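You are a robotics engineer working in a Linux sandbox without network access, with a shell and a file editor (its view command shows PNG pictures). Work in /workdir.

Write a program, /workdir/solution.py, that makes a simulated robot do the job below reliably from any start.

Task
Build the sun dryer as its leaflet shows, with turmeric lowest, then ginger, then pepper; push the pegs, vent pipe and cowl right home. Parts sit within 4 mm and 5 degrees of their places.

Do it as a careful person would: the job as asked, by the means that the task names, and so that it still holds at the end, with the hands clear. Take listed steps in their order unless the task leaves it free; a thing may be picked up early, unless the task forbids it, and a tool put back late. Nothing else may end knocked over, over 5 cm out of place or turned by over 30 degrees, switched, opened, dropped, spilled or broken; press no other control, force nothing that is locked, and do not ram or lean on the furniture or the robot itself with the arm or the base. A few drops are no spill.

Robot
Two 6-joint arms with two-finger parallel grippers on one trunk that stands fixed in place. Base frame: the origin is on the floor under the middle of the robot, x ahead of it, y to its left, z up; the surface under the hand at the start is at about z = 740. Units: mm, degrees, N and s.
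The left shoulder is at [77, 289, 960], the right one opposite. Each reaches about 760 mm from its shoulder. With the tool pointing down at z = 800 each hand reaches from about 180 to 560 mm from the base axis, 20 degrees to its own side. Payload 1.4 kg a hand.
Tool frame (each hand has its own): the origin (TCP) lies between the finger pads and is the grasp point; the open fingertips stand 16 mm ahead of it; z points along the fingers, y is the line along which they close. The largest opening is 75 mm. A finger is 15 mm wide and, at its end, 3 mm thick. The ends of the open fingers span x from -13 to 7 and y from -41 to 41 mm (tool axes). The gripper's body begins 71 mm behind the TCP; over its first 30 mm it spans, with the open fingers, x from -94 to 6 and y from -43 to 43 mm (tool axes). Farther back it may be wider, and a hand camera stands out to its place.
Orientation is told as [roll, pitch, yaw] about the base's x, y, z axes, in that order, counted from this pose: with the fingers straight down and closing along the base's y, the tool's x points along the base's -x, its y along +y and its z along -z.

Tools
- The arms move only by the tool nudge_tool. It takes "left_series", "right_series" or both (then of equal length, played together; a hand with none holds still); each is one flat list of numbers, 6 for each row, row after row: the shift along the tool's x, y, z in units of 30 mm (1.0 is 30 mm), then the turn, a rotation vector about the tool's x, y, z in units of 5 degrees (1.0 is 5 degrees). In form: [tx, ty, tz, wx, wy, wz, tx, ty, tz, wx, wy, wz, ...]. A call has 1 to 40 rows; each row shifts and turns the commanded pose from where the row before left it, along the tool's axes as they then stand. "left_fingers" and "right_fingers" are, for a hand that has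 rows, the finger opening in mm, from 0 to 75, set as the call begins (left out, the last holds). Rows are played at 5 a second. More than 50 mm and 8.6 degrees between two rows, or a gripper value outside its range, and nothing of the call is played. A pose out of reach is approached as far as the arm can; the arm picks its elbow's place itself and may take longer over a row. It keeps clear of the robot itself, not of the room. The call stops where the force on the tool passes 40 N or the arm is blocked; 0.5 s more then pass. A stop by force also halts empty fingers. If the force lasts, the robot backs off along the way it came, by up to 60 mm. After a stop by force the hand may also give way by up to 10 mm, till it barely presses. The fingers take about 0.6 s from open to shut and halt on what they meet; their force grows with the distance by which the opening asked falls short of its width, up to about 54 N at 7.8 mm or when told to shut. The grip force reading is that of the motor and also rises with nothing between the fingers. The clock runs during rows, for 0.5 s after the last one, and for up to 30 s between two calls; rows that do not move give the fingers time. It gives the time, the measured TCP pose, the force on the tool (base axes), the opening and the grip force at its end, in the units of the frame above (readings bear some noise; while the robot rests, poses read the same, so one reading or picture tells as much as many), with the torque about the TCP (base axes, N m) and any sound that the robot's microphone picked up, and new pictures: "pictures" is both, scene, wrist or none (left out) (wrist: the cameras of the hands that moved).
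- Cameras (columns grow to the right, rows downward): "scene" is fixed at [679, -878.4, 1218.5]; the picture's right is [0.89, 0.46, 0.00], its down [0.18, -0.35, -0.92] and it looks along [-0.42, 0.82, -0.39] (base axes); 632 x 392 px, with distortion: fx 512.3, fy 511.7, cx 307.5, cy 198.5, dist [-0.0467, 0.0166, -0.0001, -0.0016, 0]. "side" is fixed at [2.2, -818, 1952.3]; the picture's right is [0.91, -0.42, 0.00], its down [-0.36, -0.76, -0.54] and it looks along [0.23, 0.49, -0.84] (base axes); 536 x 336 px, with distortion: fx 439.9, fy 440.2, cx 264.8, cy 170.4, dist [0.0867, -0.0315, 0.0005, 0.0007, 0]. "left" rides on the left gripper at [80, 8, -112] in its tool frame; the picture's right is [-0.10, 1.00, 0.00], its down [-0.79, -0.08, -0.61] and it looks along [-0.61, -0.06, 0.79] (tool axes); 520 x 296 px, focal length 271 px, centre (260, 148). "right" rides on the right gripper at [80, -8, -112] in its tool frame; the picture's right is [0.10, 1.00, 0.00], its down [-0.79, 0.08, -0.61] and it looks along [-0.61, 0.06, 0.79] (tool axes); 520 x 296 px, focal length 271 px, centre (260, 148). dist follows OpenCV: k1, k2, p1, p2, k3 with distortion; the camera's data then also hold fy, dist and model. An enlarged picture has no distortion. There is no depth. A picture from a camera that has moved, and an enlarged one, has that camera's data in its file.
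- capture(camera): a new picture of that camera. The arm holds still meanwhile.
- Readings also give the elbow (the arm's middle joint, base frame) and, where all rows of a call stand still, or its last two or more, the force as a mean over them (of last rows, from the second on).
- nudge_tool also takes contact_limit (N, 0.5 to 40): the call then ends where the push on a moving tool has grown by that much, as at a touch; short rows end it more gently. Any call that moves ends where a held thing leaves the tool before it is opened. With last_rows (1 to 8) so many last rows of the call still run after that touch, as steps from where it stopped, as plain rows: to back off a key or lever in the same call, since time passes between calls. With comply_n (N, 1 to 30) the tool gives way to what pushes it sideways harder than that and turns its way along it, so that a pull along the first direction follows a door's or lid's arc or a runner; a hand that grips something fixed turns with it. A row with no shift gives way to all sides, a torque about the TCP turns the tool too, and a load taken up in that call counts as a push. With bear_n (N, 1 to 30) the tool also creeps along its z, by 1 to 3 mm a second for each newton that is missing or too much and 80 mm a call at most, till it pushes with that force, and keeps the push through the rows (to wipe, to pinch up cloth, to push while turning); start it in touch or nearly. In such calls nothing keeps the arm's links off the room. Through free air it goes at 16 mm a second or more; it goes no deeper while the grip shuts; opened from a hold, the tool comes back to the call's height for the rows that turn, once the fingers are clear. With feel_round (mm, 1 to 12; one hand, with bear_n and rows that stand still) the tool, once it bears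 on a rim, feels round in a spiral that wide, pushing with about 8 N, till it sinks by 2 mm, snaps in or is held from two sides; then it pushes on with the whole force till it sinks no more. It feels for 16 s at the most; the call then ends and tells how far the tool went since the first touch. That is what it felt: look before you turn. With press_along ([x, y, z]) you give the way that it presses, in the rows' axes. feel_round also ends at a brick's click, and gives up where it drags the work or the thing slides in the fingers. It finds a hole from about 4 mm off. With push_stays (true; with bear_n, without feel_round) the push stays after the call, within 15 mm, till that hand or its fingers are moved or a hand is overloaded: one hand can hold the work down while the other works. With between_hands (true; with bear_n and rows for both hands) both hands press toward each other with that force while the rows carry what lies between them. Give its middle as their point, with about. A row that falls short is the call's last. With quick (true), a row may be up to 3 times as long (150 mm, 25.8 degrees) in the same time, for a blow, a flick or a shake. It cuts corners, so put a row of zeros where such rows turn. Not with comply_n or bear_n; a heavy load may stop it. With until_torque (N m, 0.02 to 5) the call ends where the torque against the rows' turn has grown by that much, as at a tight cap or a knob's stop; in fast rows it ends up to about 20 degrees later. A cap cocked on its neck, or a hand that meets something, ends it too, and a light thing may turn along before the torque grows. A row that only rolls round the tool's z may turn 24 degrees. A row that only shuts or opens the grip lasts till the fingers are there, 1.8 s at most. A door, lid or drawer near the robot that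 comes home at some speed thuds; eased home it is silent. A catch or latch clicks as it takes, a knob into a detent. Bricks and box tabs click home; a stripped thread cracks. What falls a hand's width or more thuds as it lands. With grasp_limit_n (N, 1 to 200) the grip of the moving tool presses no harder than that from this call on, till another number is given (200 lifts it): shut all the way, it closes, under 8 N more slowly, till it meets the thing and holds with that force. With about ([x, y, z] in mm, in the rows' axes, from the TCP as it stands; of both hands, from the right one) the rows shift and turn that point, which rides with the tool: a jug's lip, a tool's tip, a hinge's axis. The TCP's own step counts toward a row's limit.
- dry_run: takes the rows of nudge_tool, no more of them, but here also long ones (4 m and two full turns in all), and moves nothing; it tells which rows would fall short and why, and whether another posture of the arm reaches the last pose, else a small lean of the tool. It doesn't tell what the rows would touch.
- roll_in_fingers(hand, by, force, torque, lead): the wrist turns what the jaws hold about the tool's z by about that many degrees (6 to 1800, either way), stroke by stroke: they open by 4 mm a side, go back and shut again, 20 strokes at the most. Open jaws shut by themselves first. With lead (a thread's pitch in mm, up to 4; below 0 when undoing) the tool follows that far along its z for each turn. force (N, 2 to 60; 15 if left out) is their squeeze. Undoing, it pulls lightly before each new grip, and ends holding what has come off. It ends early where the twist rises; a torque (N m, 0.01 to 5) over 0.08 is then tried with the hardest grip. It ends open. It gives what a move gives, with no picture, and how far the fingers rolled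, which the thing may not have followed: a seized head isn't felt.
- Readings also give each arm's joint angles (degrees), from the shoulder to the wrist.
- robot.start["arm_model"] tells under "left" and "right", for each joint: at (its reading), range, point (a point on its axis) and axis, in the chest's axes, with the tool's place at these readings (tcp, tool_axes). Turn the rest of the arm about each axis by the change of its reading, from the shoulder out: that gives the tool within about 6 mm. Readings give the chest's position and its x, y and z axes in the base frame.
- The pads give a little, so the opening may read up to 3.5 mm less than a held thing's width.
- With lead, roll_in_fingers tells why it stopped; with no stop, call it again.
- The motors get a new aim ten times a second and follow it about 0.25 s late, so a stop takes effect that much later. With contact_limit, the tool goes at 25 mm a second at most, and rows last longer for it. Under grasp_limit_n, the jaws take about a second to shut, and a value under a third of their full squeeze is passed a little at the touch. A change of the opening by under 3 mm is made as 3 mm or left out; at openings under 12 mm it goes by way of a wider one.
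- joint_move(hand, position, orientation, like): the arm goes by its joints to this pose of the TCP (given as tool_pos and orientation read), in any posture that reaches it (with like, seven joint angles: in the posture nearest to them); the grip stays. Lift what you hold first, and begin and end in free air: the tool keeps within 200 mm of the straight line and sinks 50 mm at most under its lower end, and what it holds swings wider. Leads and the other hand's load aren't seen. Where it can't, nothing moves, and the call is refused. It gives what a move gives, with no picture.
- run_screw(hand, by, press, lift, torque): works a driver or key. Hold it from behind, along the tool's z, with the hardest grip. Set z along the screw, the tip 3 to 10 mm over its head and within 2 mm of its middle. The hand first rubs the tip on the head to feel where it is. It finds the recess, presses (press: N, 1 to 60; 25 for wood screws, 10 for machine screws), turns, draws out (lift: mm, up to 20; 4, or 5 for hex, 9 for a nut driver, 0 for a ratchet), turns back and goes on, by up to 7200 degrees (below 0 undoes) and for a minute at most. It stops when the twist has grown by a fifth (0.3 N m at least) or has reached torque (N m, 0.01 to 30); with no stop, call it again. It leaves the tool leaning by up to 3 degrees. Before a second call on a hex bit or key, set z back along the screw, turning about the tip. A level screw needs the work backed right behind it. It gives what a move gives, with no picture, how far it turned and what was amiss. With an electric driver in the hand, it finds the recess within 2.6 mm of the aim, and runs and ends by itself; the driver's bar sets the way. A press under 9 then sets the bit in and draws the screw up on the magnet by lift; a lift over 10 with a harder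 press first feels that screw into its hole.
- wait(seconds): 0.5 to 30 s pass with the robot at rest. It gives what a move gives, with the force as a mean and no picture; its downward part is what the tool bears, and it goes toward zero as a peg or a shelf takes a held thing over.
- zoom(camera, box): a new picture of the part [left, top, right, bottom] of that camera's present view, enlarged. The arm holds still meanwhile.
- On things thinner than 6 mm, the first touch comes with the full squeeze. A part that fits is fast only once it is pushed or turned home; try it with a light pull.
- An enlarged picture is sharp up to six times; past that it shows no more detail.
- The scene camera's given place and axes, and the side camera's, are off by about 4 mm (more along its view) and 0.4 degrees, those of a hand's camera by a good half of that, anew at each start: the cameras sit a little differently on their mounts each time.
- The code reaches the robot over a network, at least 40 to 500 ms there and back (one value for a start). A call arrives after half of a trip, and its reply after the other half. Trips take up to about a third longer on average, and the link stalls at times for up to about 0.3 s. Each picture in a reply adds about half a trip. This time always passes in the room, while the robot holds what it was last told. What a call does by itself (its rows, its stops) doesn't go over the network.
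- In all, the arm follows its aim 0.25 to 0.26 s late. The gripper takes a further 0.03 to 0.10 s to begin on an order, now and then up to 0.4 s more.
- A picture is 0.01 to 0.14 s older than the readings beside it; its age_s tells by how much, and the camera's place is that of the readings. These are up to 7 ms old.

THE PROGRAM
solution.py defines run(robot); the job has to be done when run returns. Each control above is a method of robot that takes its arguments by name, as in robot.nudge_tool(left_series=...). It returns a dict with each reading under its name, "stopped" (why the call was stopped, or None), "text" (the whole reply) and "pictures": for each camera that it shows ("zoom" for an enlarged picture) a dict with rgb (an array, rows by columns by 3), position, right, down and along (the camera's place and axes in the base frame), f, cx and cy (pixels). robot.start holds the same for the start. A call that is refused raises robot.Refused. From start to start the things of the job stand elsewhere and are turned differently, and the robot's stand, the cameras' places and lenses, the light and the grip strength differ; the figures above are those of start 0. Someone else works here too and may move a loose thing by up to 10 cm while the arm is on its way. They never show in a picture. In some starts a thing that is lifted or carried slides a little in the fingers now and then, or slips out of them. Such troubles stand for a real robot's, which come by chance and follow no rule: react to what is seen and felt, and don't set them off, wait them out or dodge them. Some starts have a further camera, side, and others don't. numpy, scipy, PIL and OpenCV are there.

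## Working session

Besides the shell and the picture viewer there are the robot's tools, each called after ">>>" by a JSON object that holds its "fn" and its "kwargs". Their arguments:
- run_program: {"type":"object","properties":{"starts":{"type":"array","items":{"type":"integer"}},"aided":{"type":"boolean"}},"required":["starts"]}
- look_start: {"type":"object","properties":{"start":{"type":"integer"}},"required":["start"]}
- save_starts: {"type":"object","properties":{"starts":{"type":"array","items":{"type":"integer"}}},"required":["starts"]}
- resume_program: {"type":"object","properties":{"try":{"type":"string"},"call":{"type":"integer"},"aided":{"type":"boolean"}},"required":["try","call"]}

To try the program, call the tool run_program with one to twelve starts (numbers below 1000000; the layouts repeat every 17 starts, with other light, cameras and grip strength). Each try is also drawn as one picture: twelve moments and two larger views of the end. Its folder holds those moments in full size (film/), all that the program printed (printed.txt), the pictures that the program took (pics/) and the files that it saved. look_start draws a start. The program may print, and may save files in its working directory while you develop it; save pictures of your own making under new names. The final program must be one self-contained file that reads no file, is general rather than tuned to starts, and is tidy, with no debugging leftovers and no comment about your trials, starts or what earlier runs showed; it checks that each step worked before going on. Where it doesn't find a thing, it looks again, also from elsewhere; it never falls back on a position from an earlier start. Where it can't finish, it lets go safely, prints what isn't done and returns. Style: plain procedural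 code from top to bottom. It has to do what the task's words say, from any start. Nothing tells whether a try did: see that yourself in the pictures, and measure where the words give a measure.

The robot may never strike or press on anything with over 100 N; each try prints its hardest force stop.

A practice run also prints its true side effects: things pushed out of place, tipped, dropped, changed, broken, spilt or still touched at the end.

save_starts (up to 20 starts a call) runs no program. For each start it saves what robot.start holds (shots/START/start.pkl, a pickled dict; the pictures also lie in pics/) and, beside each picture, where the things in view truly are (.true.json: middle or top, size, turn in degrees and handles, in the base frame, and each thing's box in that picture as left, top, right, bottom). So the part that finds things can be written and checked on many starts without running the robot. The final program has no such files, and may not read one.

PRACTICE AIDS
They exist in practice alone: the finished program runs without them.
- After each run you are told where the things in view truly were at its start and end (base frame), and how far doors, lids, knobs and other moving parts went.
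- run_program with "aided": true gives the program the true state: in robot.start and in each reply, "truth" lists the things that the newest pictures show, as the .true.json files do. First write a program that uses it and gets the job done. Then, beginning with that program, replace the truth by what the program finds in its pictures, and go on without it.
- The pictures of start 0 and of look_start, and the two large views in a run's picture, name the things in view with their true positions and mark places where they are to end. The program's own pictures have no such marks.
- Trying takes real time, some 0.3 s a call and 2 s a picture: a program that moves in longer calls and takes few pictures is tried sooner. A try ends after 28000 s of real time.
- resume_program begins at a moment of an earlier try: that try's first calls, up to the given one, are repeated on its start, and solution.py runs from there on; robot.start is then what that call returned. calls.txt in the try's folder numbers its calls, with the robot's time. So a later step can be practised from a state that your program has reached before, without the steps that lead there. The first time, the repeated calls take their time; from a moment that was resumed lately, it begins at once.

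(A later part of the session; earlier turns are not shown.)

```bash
    """Centres and radii of the balls that stand for an arm, down to its gripper's body."""
    frames = link_frames(hand, q, pose('mount ' + hand))
    centres = [apply(frames[link], np.array(balls)[:, :3]) for link, balls in ARM_BALLS]
    return np.concatenate(centres, -2), np.array([ball[3] for _, balls in ARM_BALLS for ball in balls], float)
E
cat > build.py <<'E'
import glob,sys
def source():
    return '\n\n'.join(open(f).read().rstrip('\n')+'\n' for f in sorted(glob.glob('/workdir/src/*.py')))
if __name__=='__main__':
    s=source();open('/workdir/dev/prog.py','w').write(s)
    if len(sys.argv)>1 and sys.argv[1]=='final': open('/workdir/solution.py','w').write(s)
E
cat > dev/tools.py <<'E'
import os
os.environ['OPENBLAS_NUM_THREADS']='1'
import sys,pickle,json,glob,time
sys.path.insert(0,'/workdir/dev')
import prog
from prog import *
from PIL import Image
np.set_printoptions(precision=2,suppress=True,linewidth=170)
NAME={'slate dryer base':'base','dryer side':'side','black back panel':'back','turmeric tray':'turmeric','ginger tray':'ginger','pepper tray':'pepper','framed front pane':'pane','glazed dryer roof':'roof','roof peg':'peg','black vent pipe':'pipe','vent cowl':'cowl','panel holder':'holder','sun dryer leaflet':'leaflet'}
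def tpose(t):
    n=NAME[t['name']];c=t['centre'];T=shift(c[0],c[1],t['foot_top_z'][0])@turn('z',t['yaw'])
    if n=='side': return T@shift(-5)
    if n=='leaflet': return T@turn('z',90)@shift(-96.5)
    return T@LYING.get(n,np.eye(4))
def layout(s):
    th={}
    for f in sorted(glob.glob(f'/workdir/shots/{s%17}/pics/*.true.json')):
        for t in json.load(open(f))['things']:
            if t['name'] in NAME: th[(t['name'],tuple(t['centre']))]=t
    out={}
    for t in sorted(th.values(),key=lambda t:-t['centre'][1]):
        n=NAME[t['name']]
        if n in('side','peg'): n+=' 2' if n+' 1' in out else ' 1'
        out[n]=tpose(t)
    if 'holder' not in out: out['holder']=out['side 1']@inv(IN_HOLDER['side 1'])
    return out
def start_of(s): return pickle.load(open(f'/workdir/shots/{s}/start.pkl','rb'))
def set_truth(s,mm=.4,deg=.3):
    for n,T in layout(s).items():
        put(n,None,T,level_spread(n,T,mm,deg));W['things'].append(n)
def overlay(pic,names=None,scale=2,gamma=1):
    img=cv2.resize(pic['rgb'],None,fx=scale,fy=scale,interpolation=cv2.INTER_CUBIC)
    if gamma!=1: img=(255*(img/255.)**gamma).astype(np.uint8)
    for n in names or W['things']:
        S=edge_samples(pic,model_of(n),relative(n,pic['eye'])[0],stage(pic['camera'],[n]))
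        for u,nn in zip(S['uv'],S['normal']):
            t=np.array([nn[1],-nn[0]])*.7
            a,b=[tuple(int(round(v)) for v in (((u+w*t)+.5)*scale-.5)*16) for w in(-1,1)]
            cv2.line(img,a,b,(0,255,0),1,cv2.LINE_AA,4)
    return img
def sheet(ims,cols,path='/tmp/m.png',labels=None):
    H=max(i.shape[0] for i in ims);Wd=max(i.shape[1] for i in ims);rows=-(-len(ims)//cols)
    m=np.zeros((rows*H,cols*Wd,3),np.uint8)
    for k,i in enumerate(ims):
        m[k//cols*H:k//cols*H+i.shape[0],k%cols*Wd:k%cols*Wd+i.shape[1]]=i
        if labels: cv2.putText(m,str(labels[k]),(k%cols*Wd+4,k//cols*H+14),0,.5,(255,255,0))
    Image.fromarray(m).save(path)
E
python3 build.py; cat > /tmp/t11.py <<'E'
import sys;sys.path.insert(0,'/workdir/dev')
from tools import *
stats={m:[] for m in MATERIALS};ims=[]
for s in range(17):
    st=start_of(s);start_filter(st);set_truth(s);line=''
    for cam in('scene','right','left'):
        pic=make_picture(cam,st['pictures'][cam]);t0=time.time()
        for n in ('roof','base','holder','turmeric','ginger','pepper','side 1','side 2','back','pane','pipe','cowl','peg 1','peg 2','leaflet'):
            if n not in W['things']: continue
            f=fit_thing(pic,n)
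            if f is None: continue
            ok=f['match']>.6 and (f['width']<6 or f['worth']>120)
            if cam!='scene': line+=' %s:%.2f/%d'%(n[:4],f['match'],f['worth'])
            if ok: accept(pic,n,f)
        line+=' |%.1fs'%(time.time()-t0)
        sc=stage(cam);uv=RNG.random((6000,2))*(np.array(pic['size'])-1);rays=rays_through(pic,uv)
        d,m,nn=cast(sc['solids'],rays);C=pose(pic['eye']);dw=rays@C[:3,:3].T;t=(740-C[2,3])/dw[:,2];P=C[:3,3]+dw*t[:,None]
        on=(P[:,0]>200)&(P[:,0]<600)&(P[:,1]>-560)&(P[:,1]<400)&(t>0)&~behind_balls(rays*t[:,None],sc['balls'])
        col=sample(layer(pic,'log'),uv[None])[0];tab=np.median(col[on&np.isinf(d)],0)
        if cam!='scene':
          for k,mm in enumerate(MATERIALS):
            sel=(m==k)&((on&np.isinf(d)) if k==0 else (nn@sc['up']>.7))
            if sel.sum()>3:
                c=col[sel]-tab;stats[mm].append(np.column_stack([c.mean(1),c[:,0]-c[:,2],c[:,0]-c[:,1]]))
        if s in(4,7,13) : ims.append(overlay(pic,scale=1))
    print(s,line)
for m in stats:
    if stats[m]: print(m,*np.percentile(np.vstack(stats[m]),[5,25,50,75,95],axis=0).T)
sheet(ims,3)
E
python3 /tmp/t11.py
```

```text
0  |0.2s roof:0.95/437 base:0.99/328 hold:0.95/227 back:0.78/16 pane:0.61/80 |0.2s base:0.95/789 hold:0.97/189 ging:0.88/312 pepp:0.99/224 side:0.85/105 side:0.81/21 pipe:0.95/89 cowl:0.84/38 leaf:0.96/27 |0.2s
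1  |0.1s roof:0.93/492 base:0.98/437 hold:0.89/229 back:0.80/29 pane:0.62/63 peg :0.99/18 |0.1s base:0.99/410 hold:0.96/136 turm:0.93/308 ging:0.94/254 pepp:0.99/356 side:0.74/62 side:0.93/82 pipe:0.99/75 cowl:0.85/15 peg :0.98/66 peg :0.99/61 |0.2s
2  |0.1s roof:0.96/394 base:0.99/294 hold:0.95/317 side:0.90/70 back:0.99/34 pane:0.62/130 peg :0.97/66 |0.2s roof:0.95/101 base:0.91/736 hold:0.96/189 turm:0.94/114 ging:0.87/279 pepp:0.99/272 side:0.87/103 side:0.82/13 pipe:0.97/64 peg :0.89/54 peg :0.96/63 |0.2s
3  |0.2s roof:0.92/513 base:0.98/422 hold:0.96/236 side:0.77/30 side:0.86/24 back:0.88/22 pane:0.66/19 peg :0.98/58 |0.2s base:0.98/613 hold:0.99/191 turm:0.97/121 ging:0.90/283 pepp:0.97/330 side:0.90/104 side:0.89/34 pipe:0.94/74 peg :1.00/31 peg :0.99/37 leaf:1.00/23 |0.2s
4  |0.2s roof:0.90/513 base:0.96/498 hold:0.96/267 side:0.94/31 back:0.97/67 pane:0.88/127 pipe:0.92/55 peg :0.98/63 peg :0.96/60 leaf:0.97/12 |0.2s roof:0.99/29 base:0.95/671 hold:0.98/185 turm:0.94/148 ging:0.90/296 pepp:0.99/384 side:0.83/72 pipe:1.00/89 peg :0.96/64 leaf:0.98/24 |0.2s
5  |0.1s roof:0.95/418 base:0.97/347 hold:0.93/321 side:0.89/94 back:0.95/63 pane:0.68/140 |0.2s roof:1.00/40 base:0.98/657 hold:1.00/171 turm:0.90/41 ging:0.95/313 pepp:1.00/112 side:0.96/67 pipe:0.97/85 peg :0.90/54 leaf:1.00/20 |0.2s
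6  |0.1s roof:0.92/241 base:0.93/725 hold:0.93/160 turm:0.99/252 ging:0.93/233 side:0.87/12 side:0.80/94 back:0.86/45 pane:0.92/18 pipe:0.89/21 cowl:0.80/49 peg :0.93/39 |0.2s base:0.97/593 hold:0.99/116 turm:0.97/168 ging:0.93/255 pepp:0.99/335 side:1.00/25 pipe:0.99/79 |0.1s
7  |0.1s roof:0.92/119 base:0.97/811 hold:0.89/249 turm:0.99/118 ging:0.97/254 side:0.95/36 side:0.90/91 back:0.98/78 pane:0.98/99 pipe:1.00/15 cowl:0.88/44 peg :0.98/55 |0.2s base:0.98/520 hold:0.98/134 turm:0.96/174 ging:0.92/315 pepp:0.98/356 side:0.94/38 pipe:0.95/79 cowl:0.90/36 peg :0.98/75 |0.2s
8  |0.2s roof:0.95/331 base:0.99/658 hold:0.97/237 ging:0.96/182 side:0.84/83 back:0.93/33 pane:0.93/99 pipe:0.96/103 cowl:0.88/31 |0.2s base:0.90/431 hold:0.96/114 turm:0.97/253 ging:0.92/280 pepp:0.97/286 side:0.77/23 pipe:0.95/79 cowl:0.86/36 peg :0.98/61 |0.2s
9  |0.2s roof:0.92/96 base:0.99/816 hold:0.98/220 turm:0.96/57 ging:0.99/269 side:0.79/54 side:0.95/269 back:0.99/102 pane:1.00/49 pipe:0.88/63 leaf:0.99/21 |0.2s base:0.99/563 hold:1.00/14 turm:0.98/16 ging:0.96/355 pepp:0.99/224 pipe:0.98/75 cowl:0.68/43 leaf:0.88/28 |0.2s
10  |0.1s roof:0.86/377 base:0.98/332 hold:0.98/147 back:0.90/27 pane:0.69/54 |0.1s roof:1.00/28 base:0.97/587 hold:0.98/178 turm:0.98/200 ging:0.94/219 pepp:0.99/205 side:0.90/73 side:0.91/140 back:0.79/27 pane:0.91/13 pipe:0.98/77 peg :0.97/51 peg :1.00/27 |0.2s
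11  |0.2s roof:0.91/109 base:0.96/782 hold:0.98/258 turm:0.98/149 ging:0.97/263 side:0.83/59 side:0.89/284 back:0.99/144 pane:0.98/109 pipe:0.93/63 cowl:0.80/20 |0.2s roof:1.00/27 base:0.97/581 hold:0.98/165 turm:0.99/364 ging:0.94/229 pepp:0.99/219 side:0.97/26 pipe:0.90/44 cowl:0.80/37 peg :0.97/54 peg :1.00/23 |0.2s
12  |0.1s roof:0.92/482 base:0.92/425 hold:0.91/250 side:0.88/147 back:0.92/42 pane:0.95/62 |0.2s roof:0.95/115 base:0.96/597 hold:0.96/196 turm:0.99/24 ging:0.88/264 pepp:0.99/95 side:0.97/151 side:0.94/84 back:0.84/23 pane:0.93/28 pipe:0.94/64 |0.2s
13  |0.2s roof:0.95/463 base:0.97/319 hold:0.95/222 ging:1.00/31 side:0.87/43 side:0.73/32 back:0.96/16 pipe:0.95/82 peg :0.95/66 peg :0.96/63 |0.2s base:0.33/94 turm:0.22/263 ging:0.92/208 pepp:0.98/291 pipe:0.96/97 |0.2s
14  |0.2s roof:0.95/391 base:0.98/257 hold:0.94/293 side:0.86/117 back:0.90/56 pane:0.63/143 pipe:0.91/34 |0.2s base:0.94/809 hold:0.98/140 turm:0.95/120 ging:0.93/294 pepp:1.00/164 side:1.00/26 pipe:0.94/88 leaf:0.99/20 |0.2s
15  |0.1s roof:0.95/415 base:0.99/238 hold:0.86/247 side:0.89/191 side:0.60/32 pane:0.61/121 leaf:0.55/46 |0.2s base:0.98/546 hold:1.00/162 ging:0.93/328 pepp:0.99/359 side:0.94/50 pipe:0.93/84 cowl:0.37/27 peg :0.99/40 peg :0.98/72 leaf:1.00/20 |0.2s
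16  |0.1s roof:0.92/401 base:0.98/229 hold:0.97/241 pane:0.94/63 leaf:0.71/22 |0.2s base:0.97/743 hold:0.96/191 turm:0.98/33 ging:0.93/89 pepp:0.99/234 side:0.89/110 side:0.84/83 pipe:0.89/56 cowl:0.84/36 leaf:0.89/37 |0.2s
table [-0.38 -0.09 -0.    0.06  0.14] [-0.03 -0.01 -0.    0.01  0.09] [-0.02 -0.01  0.    0.01  0.05]
slate [-0.92 -0.75 -0.65 -0.58 -0.47] [-0.09 -0.07 -0.05 -0.03  0.13] [-0.01  0.    0.01  0.02  0.08]
pine [-0.75 -0.34 -0.08  0.02  0.12] [0.23 0.31 0.35 0.39 0.43] [0.1  0.13 0.15 0.17 0.19]
teak [-0.45 -0.35 -0.27 -0.21 -0.13] [0.34 0.48 0.52 0.56 0.61] [0.19 0.28 0.29 0.31 0.33]
black [-1.02 -0.9  -0.85 -0.65 -0.41] [-0.06 -0.04 -0.03 -0.02  0.01] [-0.02  0.01  0.02  0.02  0.03]
peg [-0.78 -0.64 -0.56 -0.5  -0.23] [0.06 0.17 0.22 0.26 0.39] [0.07 0.18 0.22 0.26 0.33]
metal [-0.31 -0.02  0.09  0.17  0.3 ] [-0.05 -0.04 -0.02  0.01  0.05] [-0.    0.    0.01  0.02  0.05]
hole [-1.39 -0.98 -0.78 -0.52 -0.12] [-0.03 -0.    0.03  0.12  0.37] [-0.    0.01  0.02  0.08  0.23]
spice [-0.88 -0.65 -0.48 -0.27 -0.  ] [0.   0.03 0.13 0.31 0.8 ] [-0.02  0.01  0.06  0.09  0.43]
```

View /tmp/m.png

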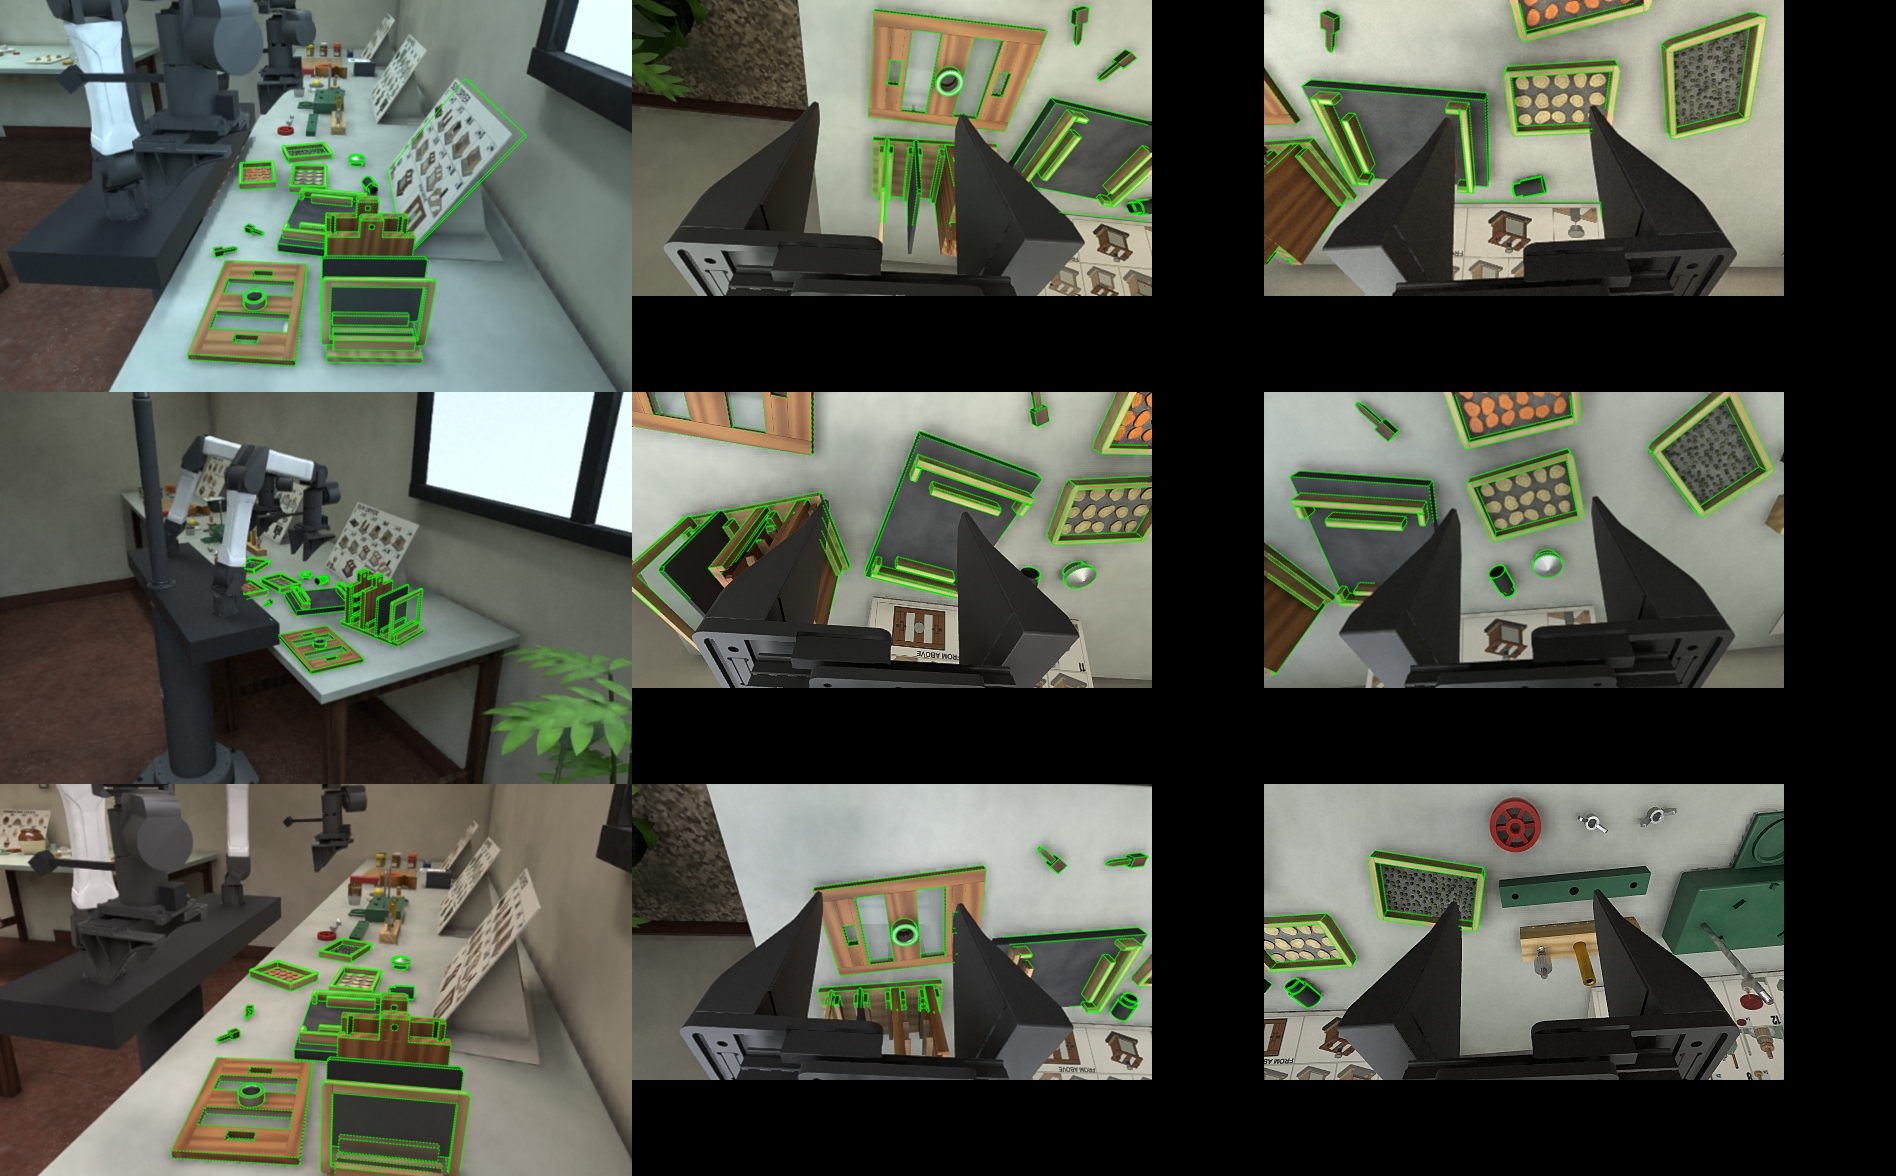

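```bash
cd /workdir && ls -la . src dev && cat build.py && wc -l src/*.py
```

```text
.:
total 52
drwxr-xr-x  8 agent agent 4096 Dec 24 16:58 .
drwxr-xr-x 22 root  root  4096 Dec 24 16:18 ..
-rw-r--r--  1 agent agent  308 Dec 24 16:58 build.py
drwxr-xr-x  3 agent agent 4096 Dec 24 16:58 dev
-rw-r--r--  1 agent agent  684 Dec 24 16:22 lay.py
-rw-r--r--  1 agent agent  666 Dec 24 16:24 mont.py
drwxr-xr-x  2 agent agent 4096 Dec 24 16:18 pics
drwxr-xr-x 15 agent agent 4096 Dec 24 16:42 runs
drwxr-xr-x 19 agent agent 4096 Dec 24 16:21 shots
-rw-r--r--  1 agent agent 2062 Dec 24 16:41 solution.py
drwxr-xr-x  2 agent agent 4096 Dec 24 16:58 src
drwxr-xr-x  3 agent agent 4096 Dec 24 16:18 start0

dev:
total 84
drwxr-xr-x 3 agent agent  4096 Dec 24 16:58 .
drwxr-xr-x 8 agent agent  4096 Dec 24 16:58 ..
drwxr-xr-x 2 agent agent  4096 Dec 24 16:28 __pycache__
-rw-r--r-- 1 agent agent  1569 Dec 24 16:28 explore.py
-rw-r--r-- 1 agent agent  2647 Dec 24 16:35 fitgeo.py
-rw-r--r-- 1 agent agent 10532 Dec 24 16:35 geom.py
-rw-r--r-- 1 agent agent  2615 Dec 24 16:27 kin.py
-rw-r--r-- 1 agent agent  4903 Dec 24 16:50 pm.py
-rw-r--r-- 1 agent agent 35374 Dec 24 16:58 prog.py
-rw-r--r-- 1 agent agent  2490 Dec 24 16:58 tools.py

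src:
total 52
drwxr-xr-x 2 agent agent  4096 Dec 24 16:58 .
drwxr-xr-x 8 agent agent  4096 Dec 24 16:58 ..
-rw-r--r-- 1 agent agent  6369 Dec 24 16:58 10_frames.py
-rw-r--r-- 1 agent agent  7936 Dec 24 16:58 20_models.py
-rw-r--r-- 1 agent agent  7053 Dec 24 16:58 30_filter.py
-rw-r--r-- 1 agent agent 12956 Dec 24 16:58 40_vision.py
-rw-r--r-- 1 agent agent  1052 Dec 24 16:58 60_plan.py
import glob,sys
def source():
    return '\n\n'.join(open(f).read().rstrip('\n')+'\n' for f in sorted(glob.glob('/workdir/src/*.py')))
if __name__=='__main__':
    s=source();open('/workdir/dev/prog.py','w').write(s)
    if len(sys.argv)>1 and sys.argv[1]=='final': open('/workdir/solution.py','w').write(s)
  163 src/10_frames.py
  148 src/20_models.py
  167 src/30_filter.py
  240 src/40_vision.py
   17 src/60_plan.py
  735 total
```

```bash
cd /workdir && cat src/10_frames.py src/20_models.py
```

```text
"""Builds the sun dryer: sides, back panel, three trays, front pane, roof, pegs, vent pipe and cowl.

Every part has a solid model whose edges are fitted to the pictures. One Kalman filter holds the poses of the
parts together with the errors of the arms and cameras, so each look also calibrates the robot. For each step the
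program searches for a grasp that is reachable and clear both where the part lies and where it goes, carries it
there, looks again, puts it in by feel and checks the result.

Units are mm and degrees. Poses are 4 x 4 matrices; small errors are twists (shift in mm, turn in radians).
"""
import itertools

import cv2
import numpy as np
from scipy.spatial import ConvexHull
from scipy.spatial.transform import Rotation

cv2.setNumThreads(1)

HANDS = ('left', 'right')
OTHER = {'left': 'right', 'right': 'left'}
SIDE = {'left': 1.0, 'right': -1.0}
TABLE = 740.0
RNG = np.random.default_rng(0)
W = {}  # all that is known about the robot and the bench


# ---------------------------------------------------------------- frames

def shift(x=0.0, y=0.0, z=0.0):
    T = np.zeros(np.broadcast(x, y, z).shape + (4, 4)) + np.eye(4)
    T[..., 0, 3], T[..., 1, 3], T[..., 2, 3] = x, y, z
    return T


def turn(axis, degrees):
    i, j = {'x': (1, 2), 'y': (2, 0), 'z': (0, 1)}[axis]
    a = np.radians(degrees)
    T = np.zeros(np.shape(a) + (4, 4)) + np.eye(4)
    T[..., i, i] = T[..., j, j] = np.cos(a)
    T[..., j, i] = np.sin(a)
    T[..., i, j] = -np.sin(a)
    return T


def inv(T):
    out = np.zeros(T.shape) + np.eye(4)
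    out[..., :3, :3] = np.swapaxes(T[..., :3, :3], -1, -2)
    out[..., :3, 3:] = -out[..., :3, :3] @ T[..., :3, 3:]
    return out


def apply(T, points):
    """Points (N, 3) carried by one pose or by a stack of poses."""
    return np.atleast_2d(points) @ np.swapaxes(T[..., :3, :3], -1, -2) + T[..., None, :3, 3]


def from_twist(x):
    x = np.asarray(x, float)
    T = shift(x[..., 0], x[..., 1], x[..., 2])
    T[..., :3, :3] = Rotation.from_rotvec(x[..., 3:]).as_matrix()
    return T


def to_twist(T):
    return np.concatenate([T[..., :3, 3], Rotation.from_matrix(T[..., :3, :3]).as_rotvec()], -1)


def adjoint(T):
    A = np.zeros((6, 6))
    A[:3, :3] = A[3:, 3:] = T[:3, :3]
    A[:3, 3:] = np.cross(T[:3, 3], T[:3, :3].T).T
    return A


def spread(mm, degrees):
    """Covariance of a twist from its standard deviations."""
    return np.diag(np.r_[np.broadcast_to(mm, 3), np.radians(np.broadcast_to(degrees, 3))] ** 2)


def apart(A, B):
    """Distance and angle between two poses."""
    x = to_twist(inv(A) @ B)
    return np.linalg.norm(x[..., :3], axis=-1), np.degrees(np.linalg.norm(x[..., 3:], axis=-1))


def heading(T):
    return np.degrees(np.arctan2(T[..., 1, 0], T[..., 0, 0]))


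def between(A, B, count):
    """Poses on the straight way from A (left out) to B."""
    return A @ from_twist(np.linspace(0, 1, count + 1)[1:, None] * to_twist(inv(A) @ B))


DOWN = turn('y', 180)  # the tool with its fingers straight down


# ---------------------------------------------------------------- arms

JOINT_MIN = np.array([-148.0, -88.0, 2.0, -88.0, 2.0, -118.0])
JOINT_MAX = np.array([173.0, 118.0, 175.0, 88.0, 178.0, 118.0])
UPPER_ARM, FOREARM, ELBOW_RISE, WRIST = 264.0, 245.0, 60.0, 74.0
TOOL_REACH, TOOL_OFFSET, SHOULDER = 166.3, 44.0, 20.0
LINK_MASSES = ((1, 1.5, (0, 0, 140)), (2, 1.0, (120, 0, 55)), (3, 0.45, (60, 0, 30)))
HAND_MASSES = ((4, 0.4, (-44, 0, -150)), (5, 0.7, (-40, 0, -85)))


def nominal_mount(hand):
    return shift(60, 300 * SIDE[hand], 960)


def link_frames(hand, q, mount):
    """Frames of the turret, upper arm, forearm, two wrist links and the tool."""
    s = SIDE[hand]
    turret = mount @ turn('z', -s * q[..., 0])
    upper = turret @ shift(SHOULDER) @ turn('y', q[..., 1])
    fore = upper @ shift(z=UPPER_ARM) @ turn('y', q[..., 2] - 90)
    pitch = fore @ shift(FOREARM, 0, ELBOW_RISE) @ turn('y', q[..., 3])
    swing = pitch @ shift(WRIST) @ turn('z', s * (q[..., 4] - 90))
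    tool = swing @ turn('x', -s * q[..., 5]) @ shift(TOOL_REACH, 0, -TOOL_OFFSET) @ turn('y', 90)
    return turret, upper, fore, pitch, swing, tool


def solve_joints(hand, T, mount):
    """Joint angles for tool poses; nan where a pose is out of reach."""
    s = SIDE[hand]
    T = inv(mount) @ T
    wrist = T[..., :3, 3] - TOOL_OFFSET * T[..., :3, 0] - TOOL_REACH * T[..., :3, 2]
    azimuth = np.degrees(np.arctan2(wrist[..., 1], wrist[..., 0]))
    R = turn('z', -azimuth) @ T
    swing = np.degrees(np.arcsin(np.clip(R[..., 1, 2], -1, 1)))
    pitch = np.degrees(np.arctan2(-R[..., 2, 2], R[..., 0, 2]))
    rest = turn('z', -swing) @ turn('y', -pitch) @ R
    roll = np.degrees(np.arctan2(rest[..., 2, 1], rest[..., 1, 1]))
    out = np.hypot(wrist[..., 0], wrist[..., 1]) - SHOULDER - WRIST * np.cos(np.radians(pitch))
    up = wrist[..., 2] + WRIST * np.sin(np.radians(pitch))
    fore = np.hypot(FOREARM, ELBOW_RISE)
    cosine = (out ** 2 + up ** 2 - UPPER_ARM ** 2 - fore ** 2) / (2 * UPPER_ARM * fore)
    bend = np.where(np.abs(cosine) <= 1, np.arccos(np.clip(cosine, -1, 1)), np.nan)
    lean = np.degrees(np.arctan2(out, up) - np.arctan2(fore * np.sin(bend), UPPER_ARM + fore * np.cos(bend)))
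    elbow = np.degrees(bend + np.arctan2(ELBOW_RISE, FOREARM))
    return np.stack([-s * azimuth, lean, elbow, (pitch - lean - elbow + 270) % 360 - 180, 90 + s * swing, -s * roll], -1)


def joint_axes(hand, frames):
    """A point on each joint's axis, and the axis."""
    s = SIDE[hand]
    turret, upper, fore, pitch, swing, tool = frames
    points = np.array([T[:3, 3] for T in (turret, upper, fore, pitch, swing, swing)])
    return points, np.array([-s * turret[:3, 2], upper[:3, 1], fore[:3, 1], pitch[:3, 1], s * swing[:3, 2], -s * tool[:3, 2]])


def gravity_torques(hand, q, load):
    """Torque of the weights about each joint (N m); load is the held mass and its place in the tool."""
    frames = link_frames(hand, q, np.eye(4))
    points, axes = joint_axes(hand, frames)
    masses = [(k, kg, apply(frames[k], at)[0]) for k, kg, at in LINK_MASSES]
    masses += [(k, kg, apply(frames[5], at)[0]) for k, kg, at in HAND_MASSES + ((5, *load),)]
    torques = np.zeros(6)
    for k, kg, at in masses:
        arm = at - points
        torques[:k + 1] += ((arm[:, 0] * axes[:, 1] - arm[:, 1] * axes[:, 0]) * kg * 9.81e-3)[:k + 1]
    return torques
# ---------------------------------------------------------------- solid models

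COLOURS = {'table': (175, 175, 165), 'slate': (75, 74, 80), 'pine': (215, 172, 115), 'teak': (170, 105, 60),
           'black': (42, 42, 44), 'peg': (95, 48, 42), 'metal': (175, 175, 175), 'hole': (35, 28, 24),
           'spice': (105, 100, 90), 'robot': (50, 48, 46), 'paper': (205, 195, 180)}
MATERIALS = list(COLOURS)
LOG_COLOURS = np.log(np.array(list(COLOURS.values()), float) + 20)


def box(x0, x1, y0, y1, z0, z1):
    return np.array([(x, y, z) for x in (x0, x1) for y in (y0, y1) for z in (z0, z1)], float)


def prism(outline, low, high, axis):
    return np.array([np.insert(np.array(p, float), axis, w) for w in (low, high) for p in outline])


def lathe(*profile):
    angles = np.arange(32) * np.pi / 16
    return np.array([(r * np.cos(a), r * np.sin(a), z) for r, z in profile for a in angles])


def mirrored(solids, axis):
    flip = np.where(np.arange(3) == axis, -1.0, 1.0)
    return solids + [(material, corners * flip) for material, corners in solids]


def make_model(solids, boxes=(), kg=0.0, turns=1):
    """solids are convex (material, corners); boxes stand for them in collision checks.

    turns is the model's symmetry about z: 1, 2, or 0 for a round thing."""
    planes, owner, edges, corners = [], [], [], []
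    for index, (_, points) in enumerate(solids):
        hull = ConvexHull(points)
        face = (np.abs(hull.equations[:, None] - hull.equations).max(2) < 1e-5).argmax(1)
        for triangle, own, neighbours in zip(hull.simplices + len(corners), face, face[hull.neighbors]):
            edges += [np.delete(triangle, k) for k in range(3) if own < neighbours[k]]
        planes += list(hull.equations[np.unique(face)])
        owner += [index] * len(np.unique(face))
        corners += list(points)
    corners = np.array(corners)
    middle = (corners.min(0) + corners.max(0)) / 2
    boxes = np.array(boxes, float).reshape(-1, 3, 2)
    return dict(solids=solids, planes=np.array(planes), owner=np.array(owner), edges=np.array(edges), corners=corners,
                first=np.searchsorted(owner, np.arange(len(solids))), middle=middle, kg=kg, turns=turns,
                materials=np.array([MATERIALS.index(material) for material, _ in solids]),
                radius=np.linalg.norm(corners - middle, axis=1).max(), boxes=boxes)


def base_model():
    end = ('pine', prism([(70.6, 20), (79, 20), (79, 40), (73, 40), (70.6, 36)], 72, 88.5, 0))
    slot = [('pine', prism([(88.5, 20), (98, 20), (98, 40), (90.9, 40), (88.5, 36)], -79, 79, 1)),
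            ('pine', prism([(62, 20), (71.5, 20), (71.5, 36), (69.1, 40), (62, 40)], -48, 48, 1))] + mirrored([end], 1)
    return make_model([('slate', box(-119.5, 119.5, -84.5, 84.5, 0, 19.6))] + mirrored(slot, 0),
                      [(-120, 120, -85, 85, 0, 20), (62, 98, -79, 79, 20, 40), (-98, -62, -79, 79, 20, 40)], 2.0, 2)


def side_model():
    """The board lies about x = 0, with its runners toward +x."""
    solids = [('teak', box(-8, 1, -70, 70, 0, 125)), ('teak', box(1, 8, -54.2, 54.2, 0, 125)),
              ('teak', np.vstack([box(-8, 8, -18, 18, 125, 155.5), box(-5, 5, -15, 15, 159, 160)])),
              ('hole', box(-8.05, 8.05, -4, 4, 140, 148))] + mirrored([('teak', box(1, 8, 61.8, 70, 0, 125))], 1)
    for z in RUNNERS:
        solids.append(('pine', prism([(-52, z - 5), (52, z - 5), (52, z - 3), (46, z), (-46, z), (-52, z - 3)], 8, 18, 0)))
    return make_model(solids, [(-8, 8, -70, 70, 0, 125), (-8, 8, -18, 18, 125, 160), (8, 18, -52, 52, 25, 94)], 0.21)


def panel_model(glazed):
    edge = [(75, 0), (78, 4), (78, 120), (75, 124)]
    if glazed:
        solids = mirrored([('pine', prism(edge + [(66, 124), (66, 0)], -3, 3, 1))], 0)
        solids += [('pine', box(-66, 66, -3, 3, 0, 12)), ('pine', box(-66, 66, -3, 3, 112, 124))]
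    else:
        solids = [('black', prism(edge + [(-x, z) for x, z in edge], -3, 3, 1))]
    return make_model(solids, [(-78, 78, -3, 3, 0, 124)], 0.08, 2)


def tray_model():
    end = ('pine', prism([(62.5, -49), (67.5, -49), (70.5, -42), (70.5, 42), (67.5, 49), (62.5, 49)], 0, 18, 2))
    solids = mirrored([end], 0) + mirrored([('pine', box(-62.5, 62.5, 42.4, 49, 0, 18))], 1)
    return make_model(solids + [('spice', box(-62.5, 62.5, -42.4, 42.4, 0, 3))], [(-70.5, 70.5, -49, 49, 0, 18)], 0.06, 2)


def roof_model():
    end = [('teak', box(88.8, 115, -62, 62, 0, 12)), ('teak', box(62, 71.2, -62, 62, 0, 12))]
    end += mirrored([('teak', box(71.2, 88.8, 18.8, 62, 0, 12))], 1)
    solids = mirrored(end, 0) + mirrored([('teak', box(-115, 115, 62, 80, 0, 12))], 1)
    solids += [('teak', box(-22, 22, -62, 62, 0, 12)), ('metal', lathe((19, 12), (19, 28))),
               ('hole', lathe((14, 27), (14, 28.05)))]
    return make_model(solids, [(-115, 115, -80, 80, 0, 12), (-17, 17, -17, 17, 12, 28)], 0.28, 2)


def peg_model():
    """The axis is x, with the tip toward +x and the underside of the head at x = 0."""
    shaft = np.vstack([box(0, 22, -3.4, 3.4, -3.4, 3.4), box(28, 29, -1.6, 1.6, -1.6, 1.6)])
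    return make_model([('peg', box(-18, 0, -7, 7, -7, 7)), ('peg', shaft)],
                      [(-18, 0, -7, 7, -7, 7), (0, 29, -3.5, 3.5, -3.5, 3.5)], 0.005)


def pipe_model():
    """The axis is z, with the narrow end at z = 0."""
    return make_model([('black', lathe((14.6, 14.6), (14.6, 54))), ('black', lathe((10.2, 0), (11.7, 2), (11.7, 14.6)))],
                      [(-13, 13, -13, 13, 0, 54)], 0.02, 0)


def cowl_model():
    return make_model([('metal', lathe((24, 13), (24, 20.7), (2, 29))), ('metal', lathe((18.5, 0), (18.5, 13)))],
                      [(-21, 21, -21, 21, 13, 25), (-16, 16, -16, 16, 0, 29)], 0.03, 0)


def holder_model():
    solids = [('pine', box(-110, 110, -70, 70, 0, 12))]
    for x, gap in ((-85, 9), (-25, 9), (35, 4), (85, 4)):
        solids += [('pine', box(x + gap, x + gap + 8, -60, 60, 12, 32)), ('pine', box(x - gap - 8, x - gap, -60, 60, 12, 32))]
    return make_model(solids, [(-110, 110, -70, 70, 0, 32)])


def leaflet_model():
    """The foot of its face lies along y, and it leans back toward +x."""
    steps = [(30 * k, 190, -215, 215, 0, 45 * (k + 1)) for k in range(6)]
    return make_model([('paper', prism([(0, 0), (4, 0), (177, 263), (173, 265)], -210, 210, 1))], steps)


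def hand_model(gap):
    g = gap / 2
    blade = np.array([(x, g + y, z) for z, front, thick in ((16, -5, 3), (-37, -45, 20), (-59, -45, 27))
                      for x in (front, 7) for y in (0, thick)], float)
    heel = prism([(-45, -37), (-93, -54), (-93, -59), (-45, -59)], g, g + 27, 1)
    return make_model(mirrored([('robot', blade), ('robot', heel)], 1) + [('robot', box(-96, 8, -50 - g / 2, 50 + g / 2, -90, -59))])


RUNNERS = (30, 62, 94)
MODELS = {'base': base_model(), 'side': side_model(), 'back': panel_model(False), 'pane': panel_model(True),
          'tray': tray_model(), 'roof': roof_model(), 'peg': peg_model(), 'pipe': pipe_model(), 'cowl': cowl_model(),
          'holder': holder_model(), 'leaflet': leaflet_model()}
TRAYS = ('turmeric', 'ginger', 'pepper')
KIND = {'base': 'base', 'holder': 'holder', 'leaflet': 'leaflet', 'side 1': 'side', 'side 2': 'side', 'back': 'back',
        'pane': 'pane', 'turmeric': 'tray', 'ginger': 'tray', 'pepper': 'tray', 'roof': 'roof', 'peg 1': 'peg',
        'peg 2': 'peg', 'pipe': 'pipe', 'cowl': 'cowl', 'rack': 'rack'}
IN_HOLDER = {'side 1': shift(-85, 0, 12), 'side 2': shift(-25, 0, 12) @ turn('z', 180),
             'back': shift(35, 0, 12) @ turn('z', 90), 'pane': shift(85, 0, 12) @ turn('z', 90)}
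MODELS['rack'] = make_model(MODELS['holder']['solids'] + [
    (material, apply(T, corners)) for name, T in IN_HOLDER.items() for material, corners in MODELS[KIND[name]]['solids']])
LYING = {'peg': shift(-5.5, 0, 7), 'pipe': shift(27, 0, 14.6) @ turn('y', -90)}  # rest poses, where not upright


def model_of(name):
    return MODELS[KIND[name]]
```

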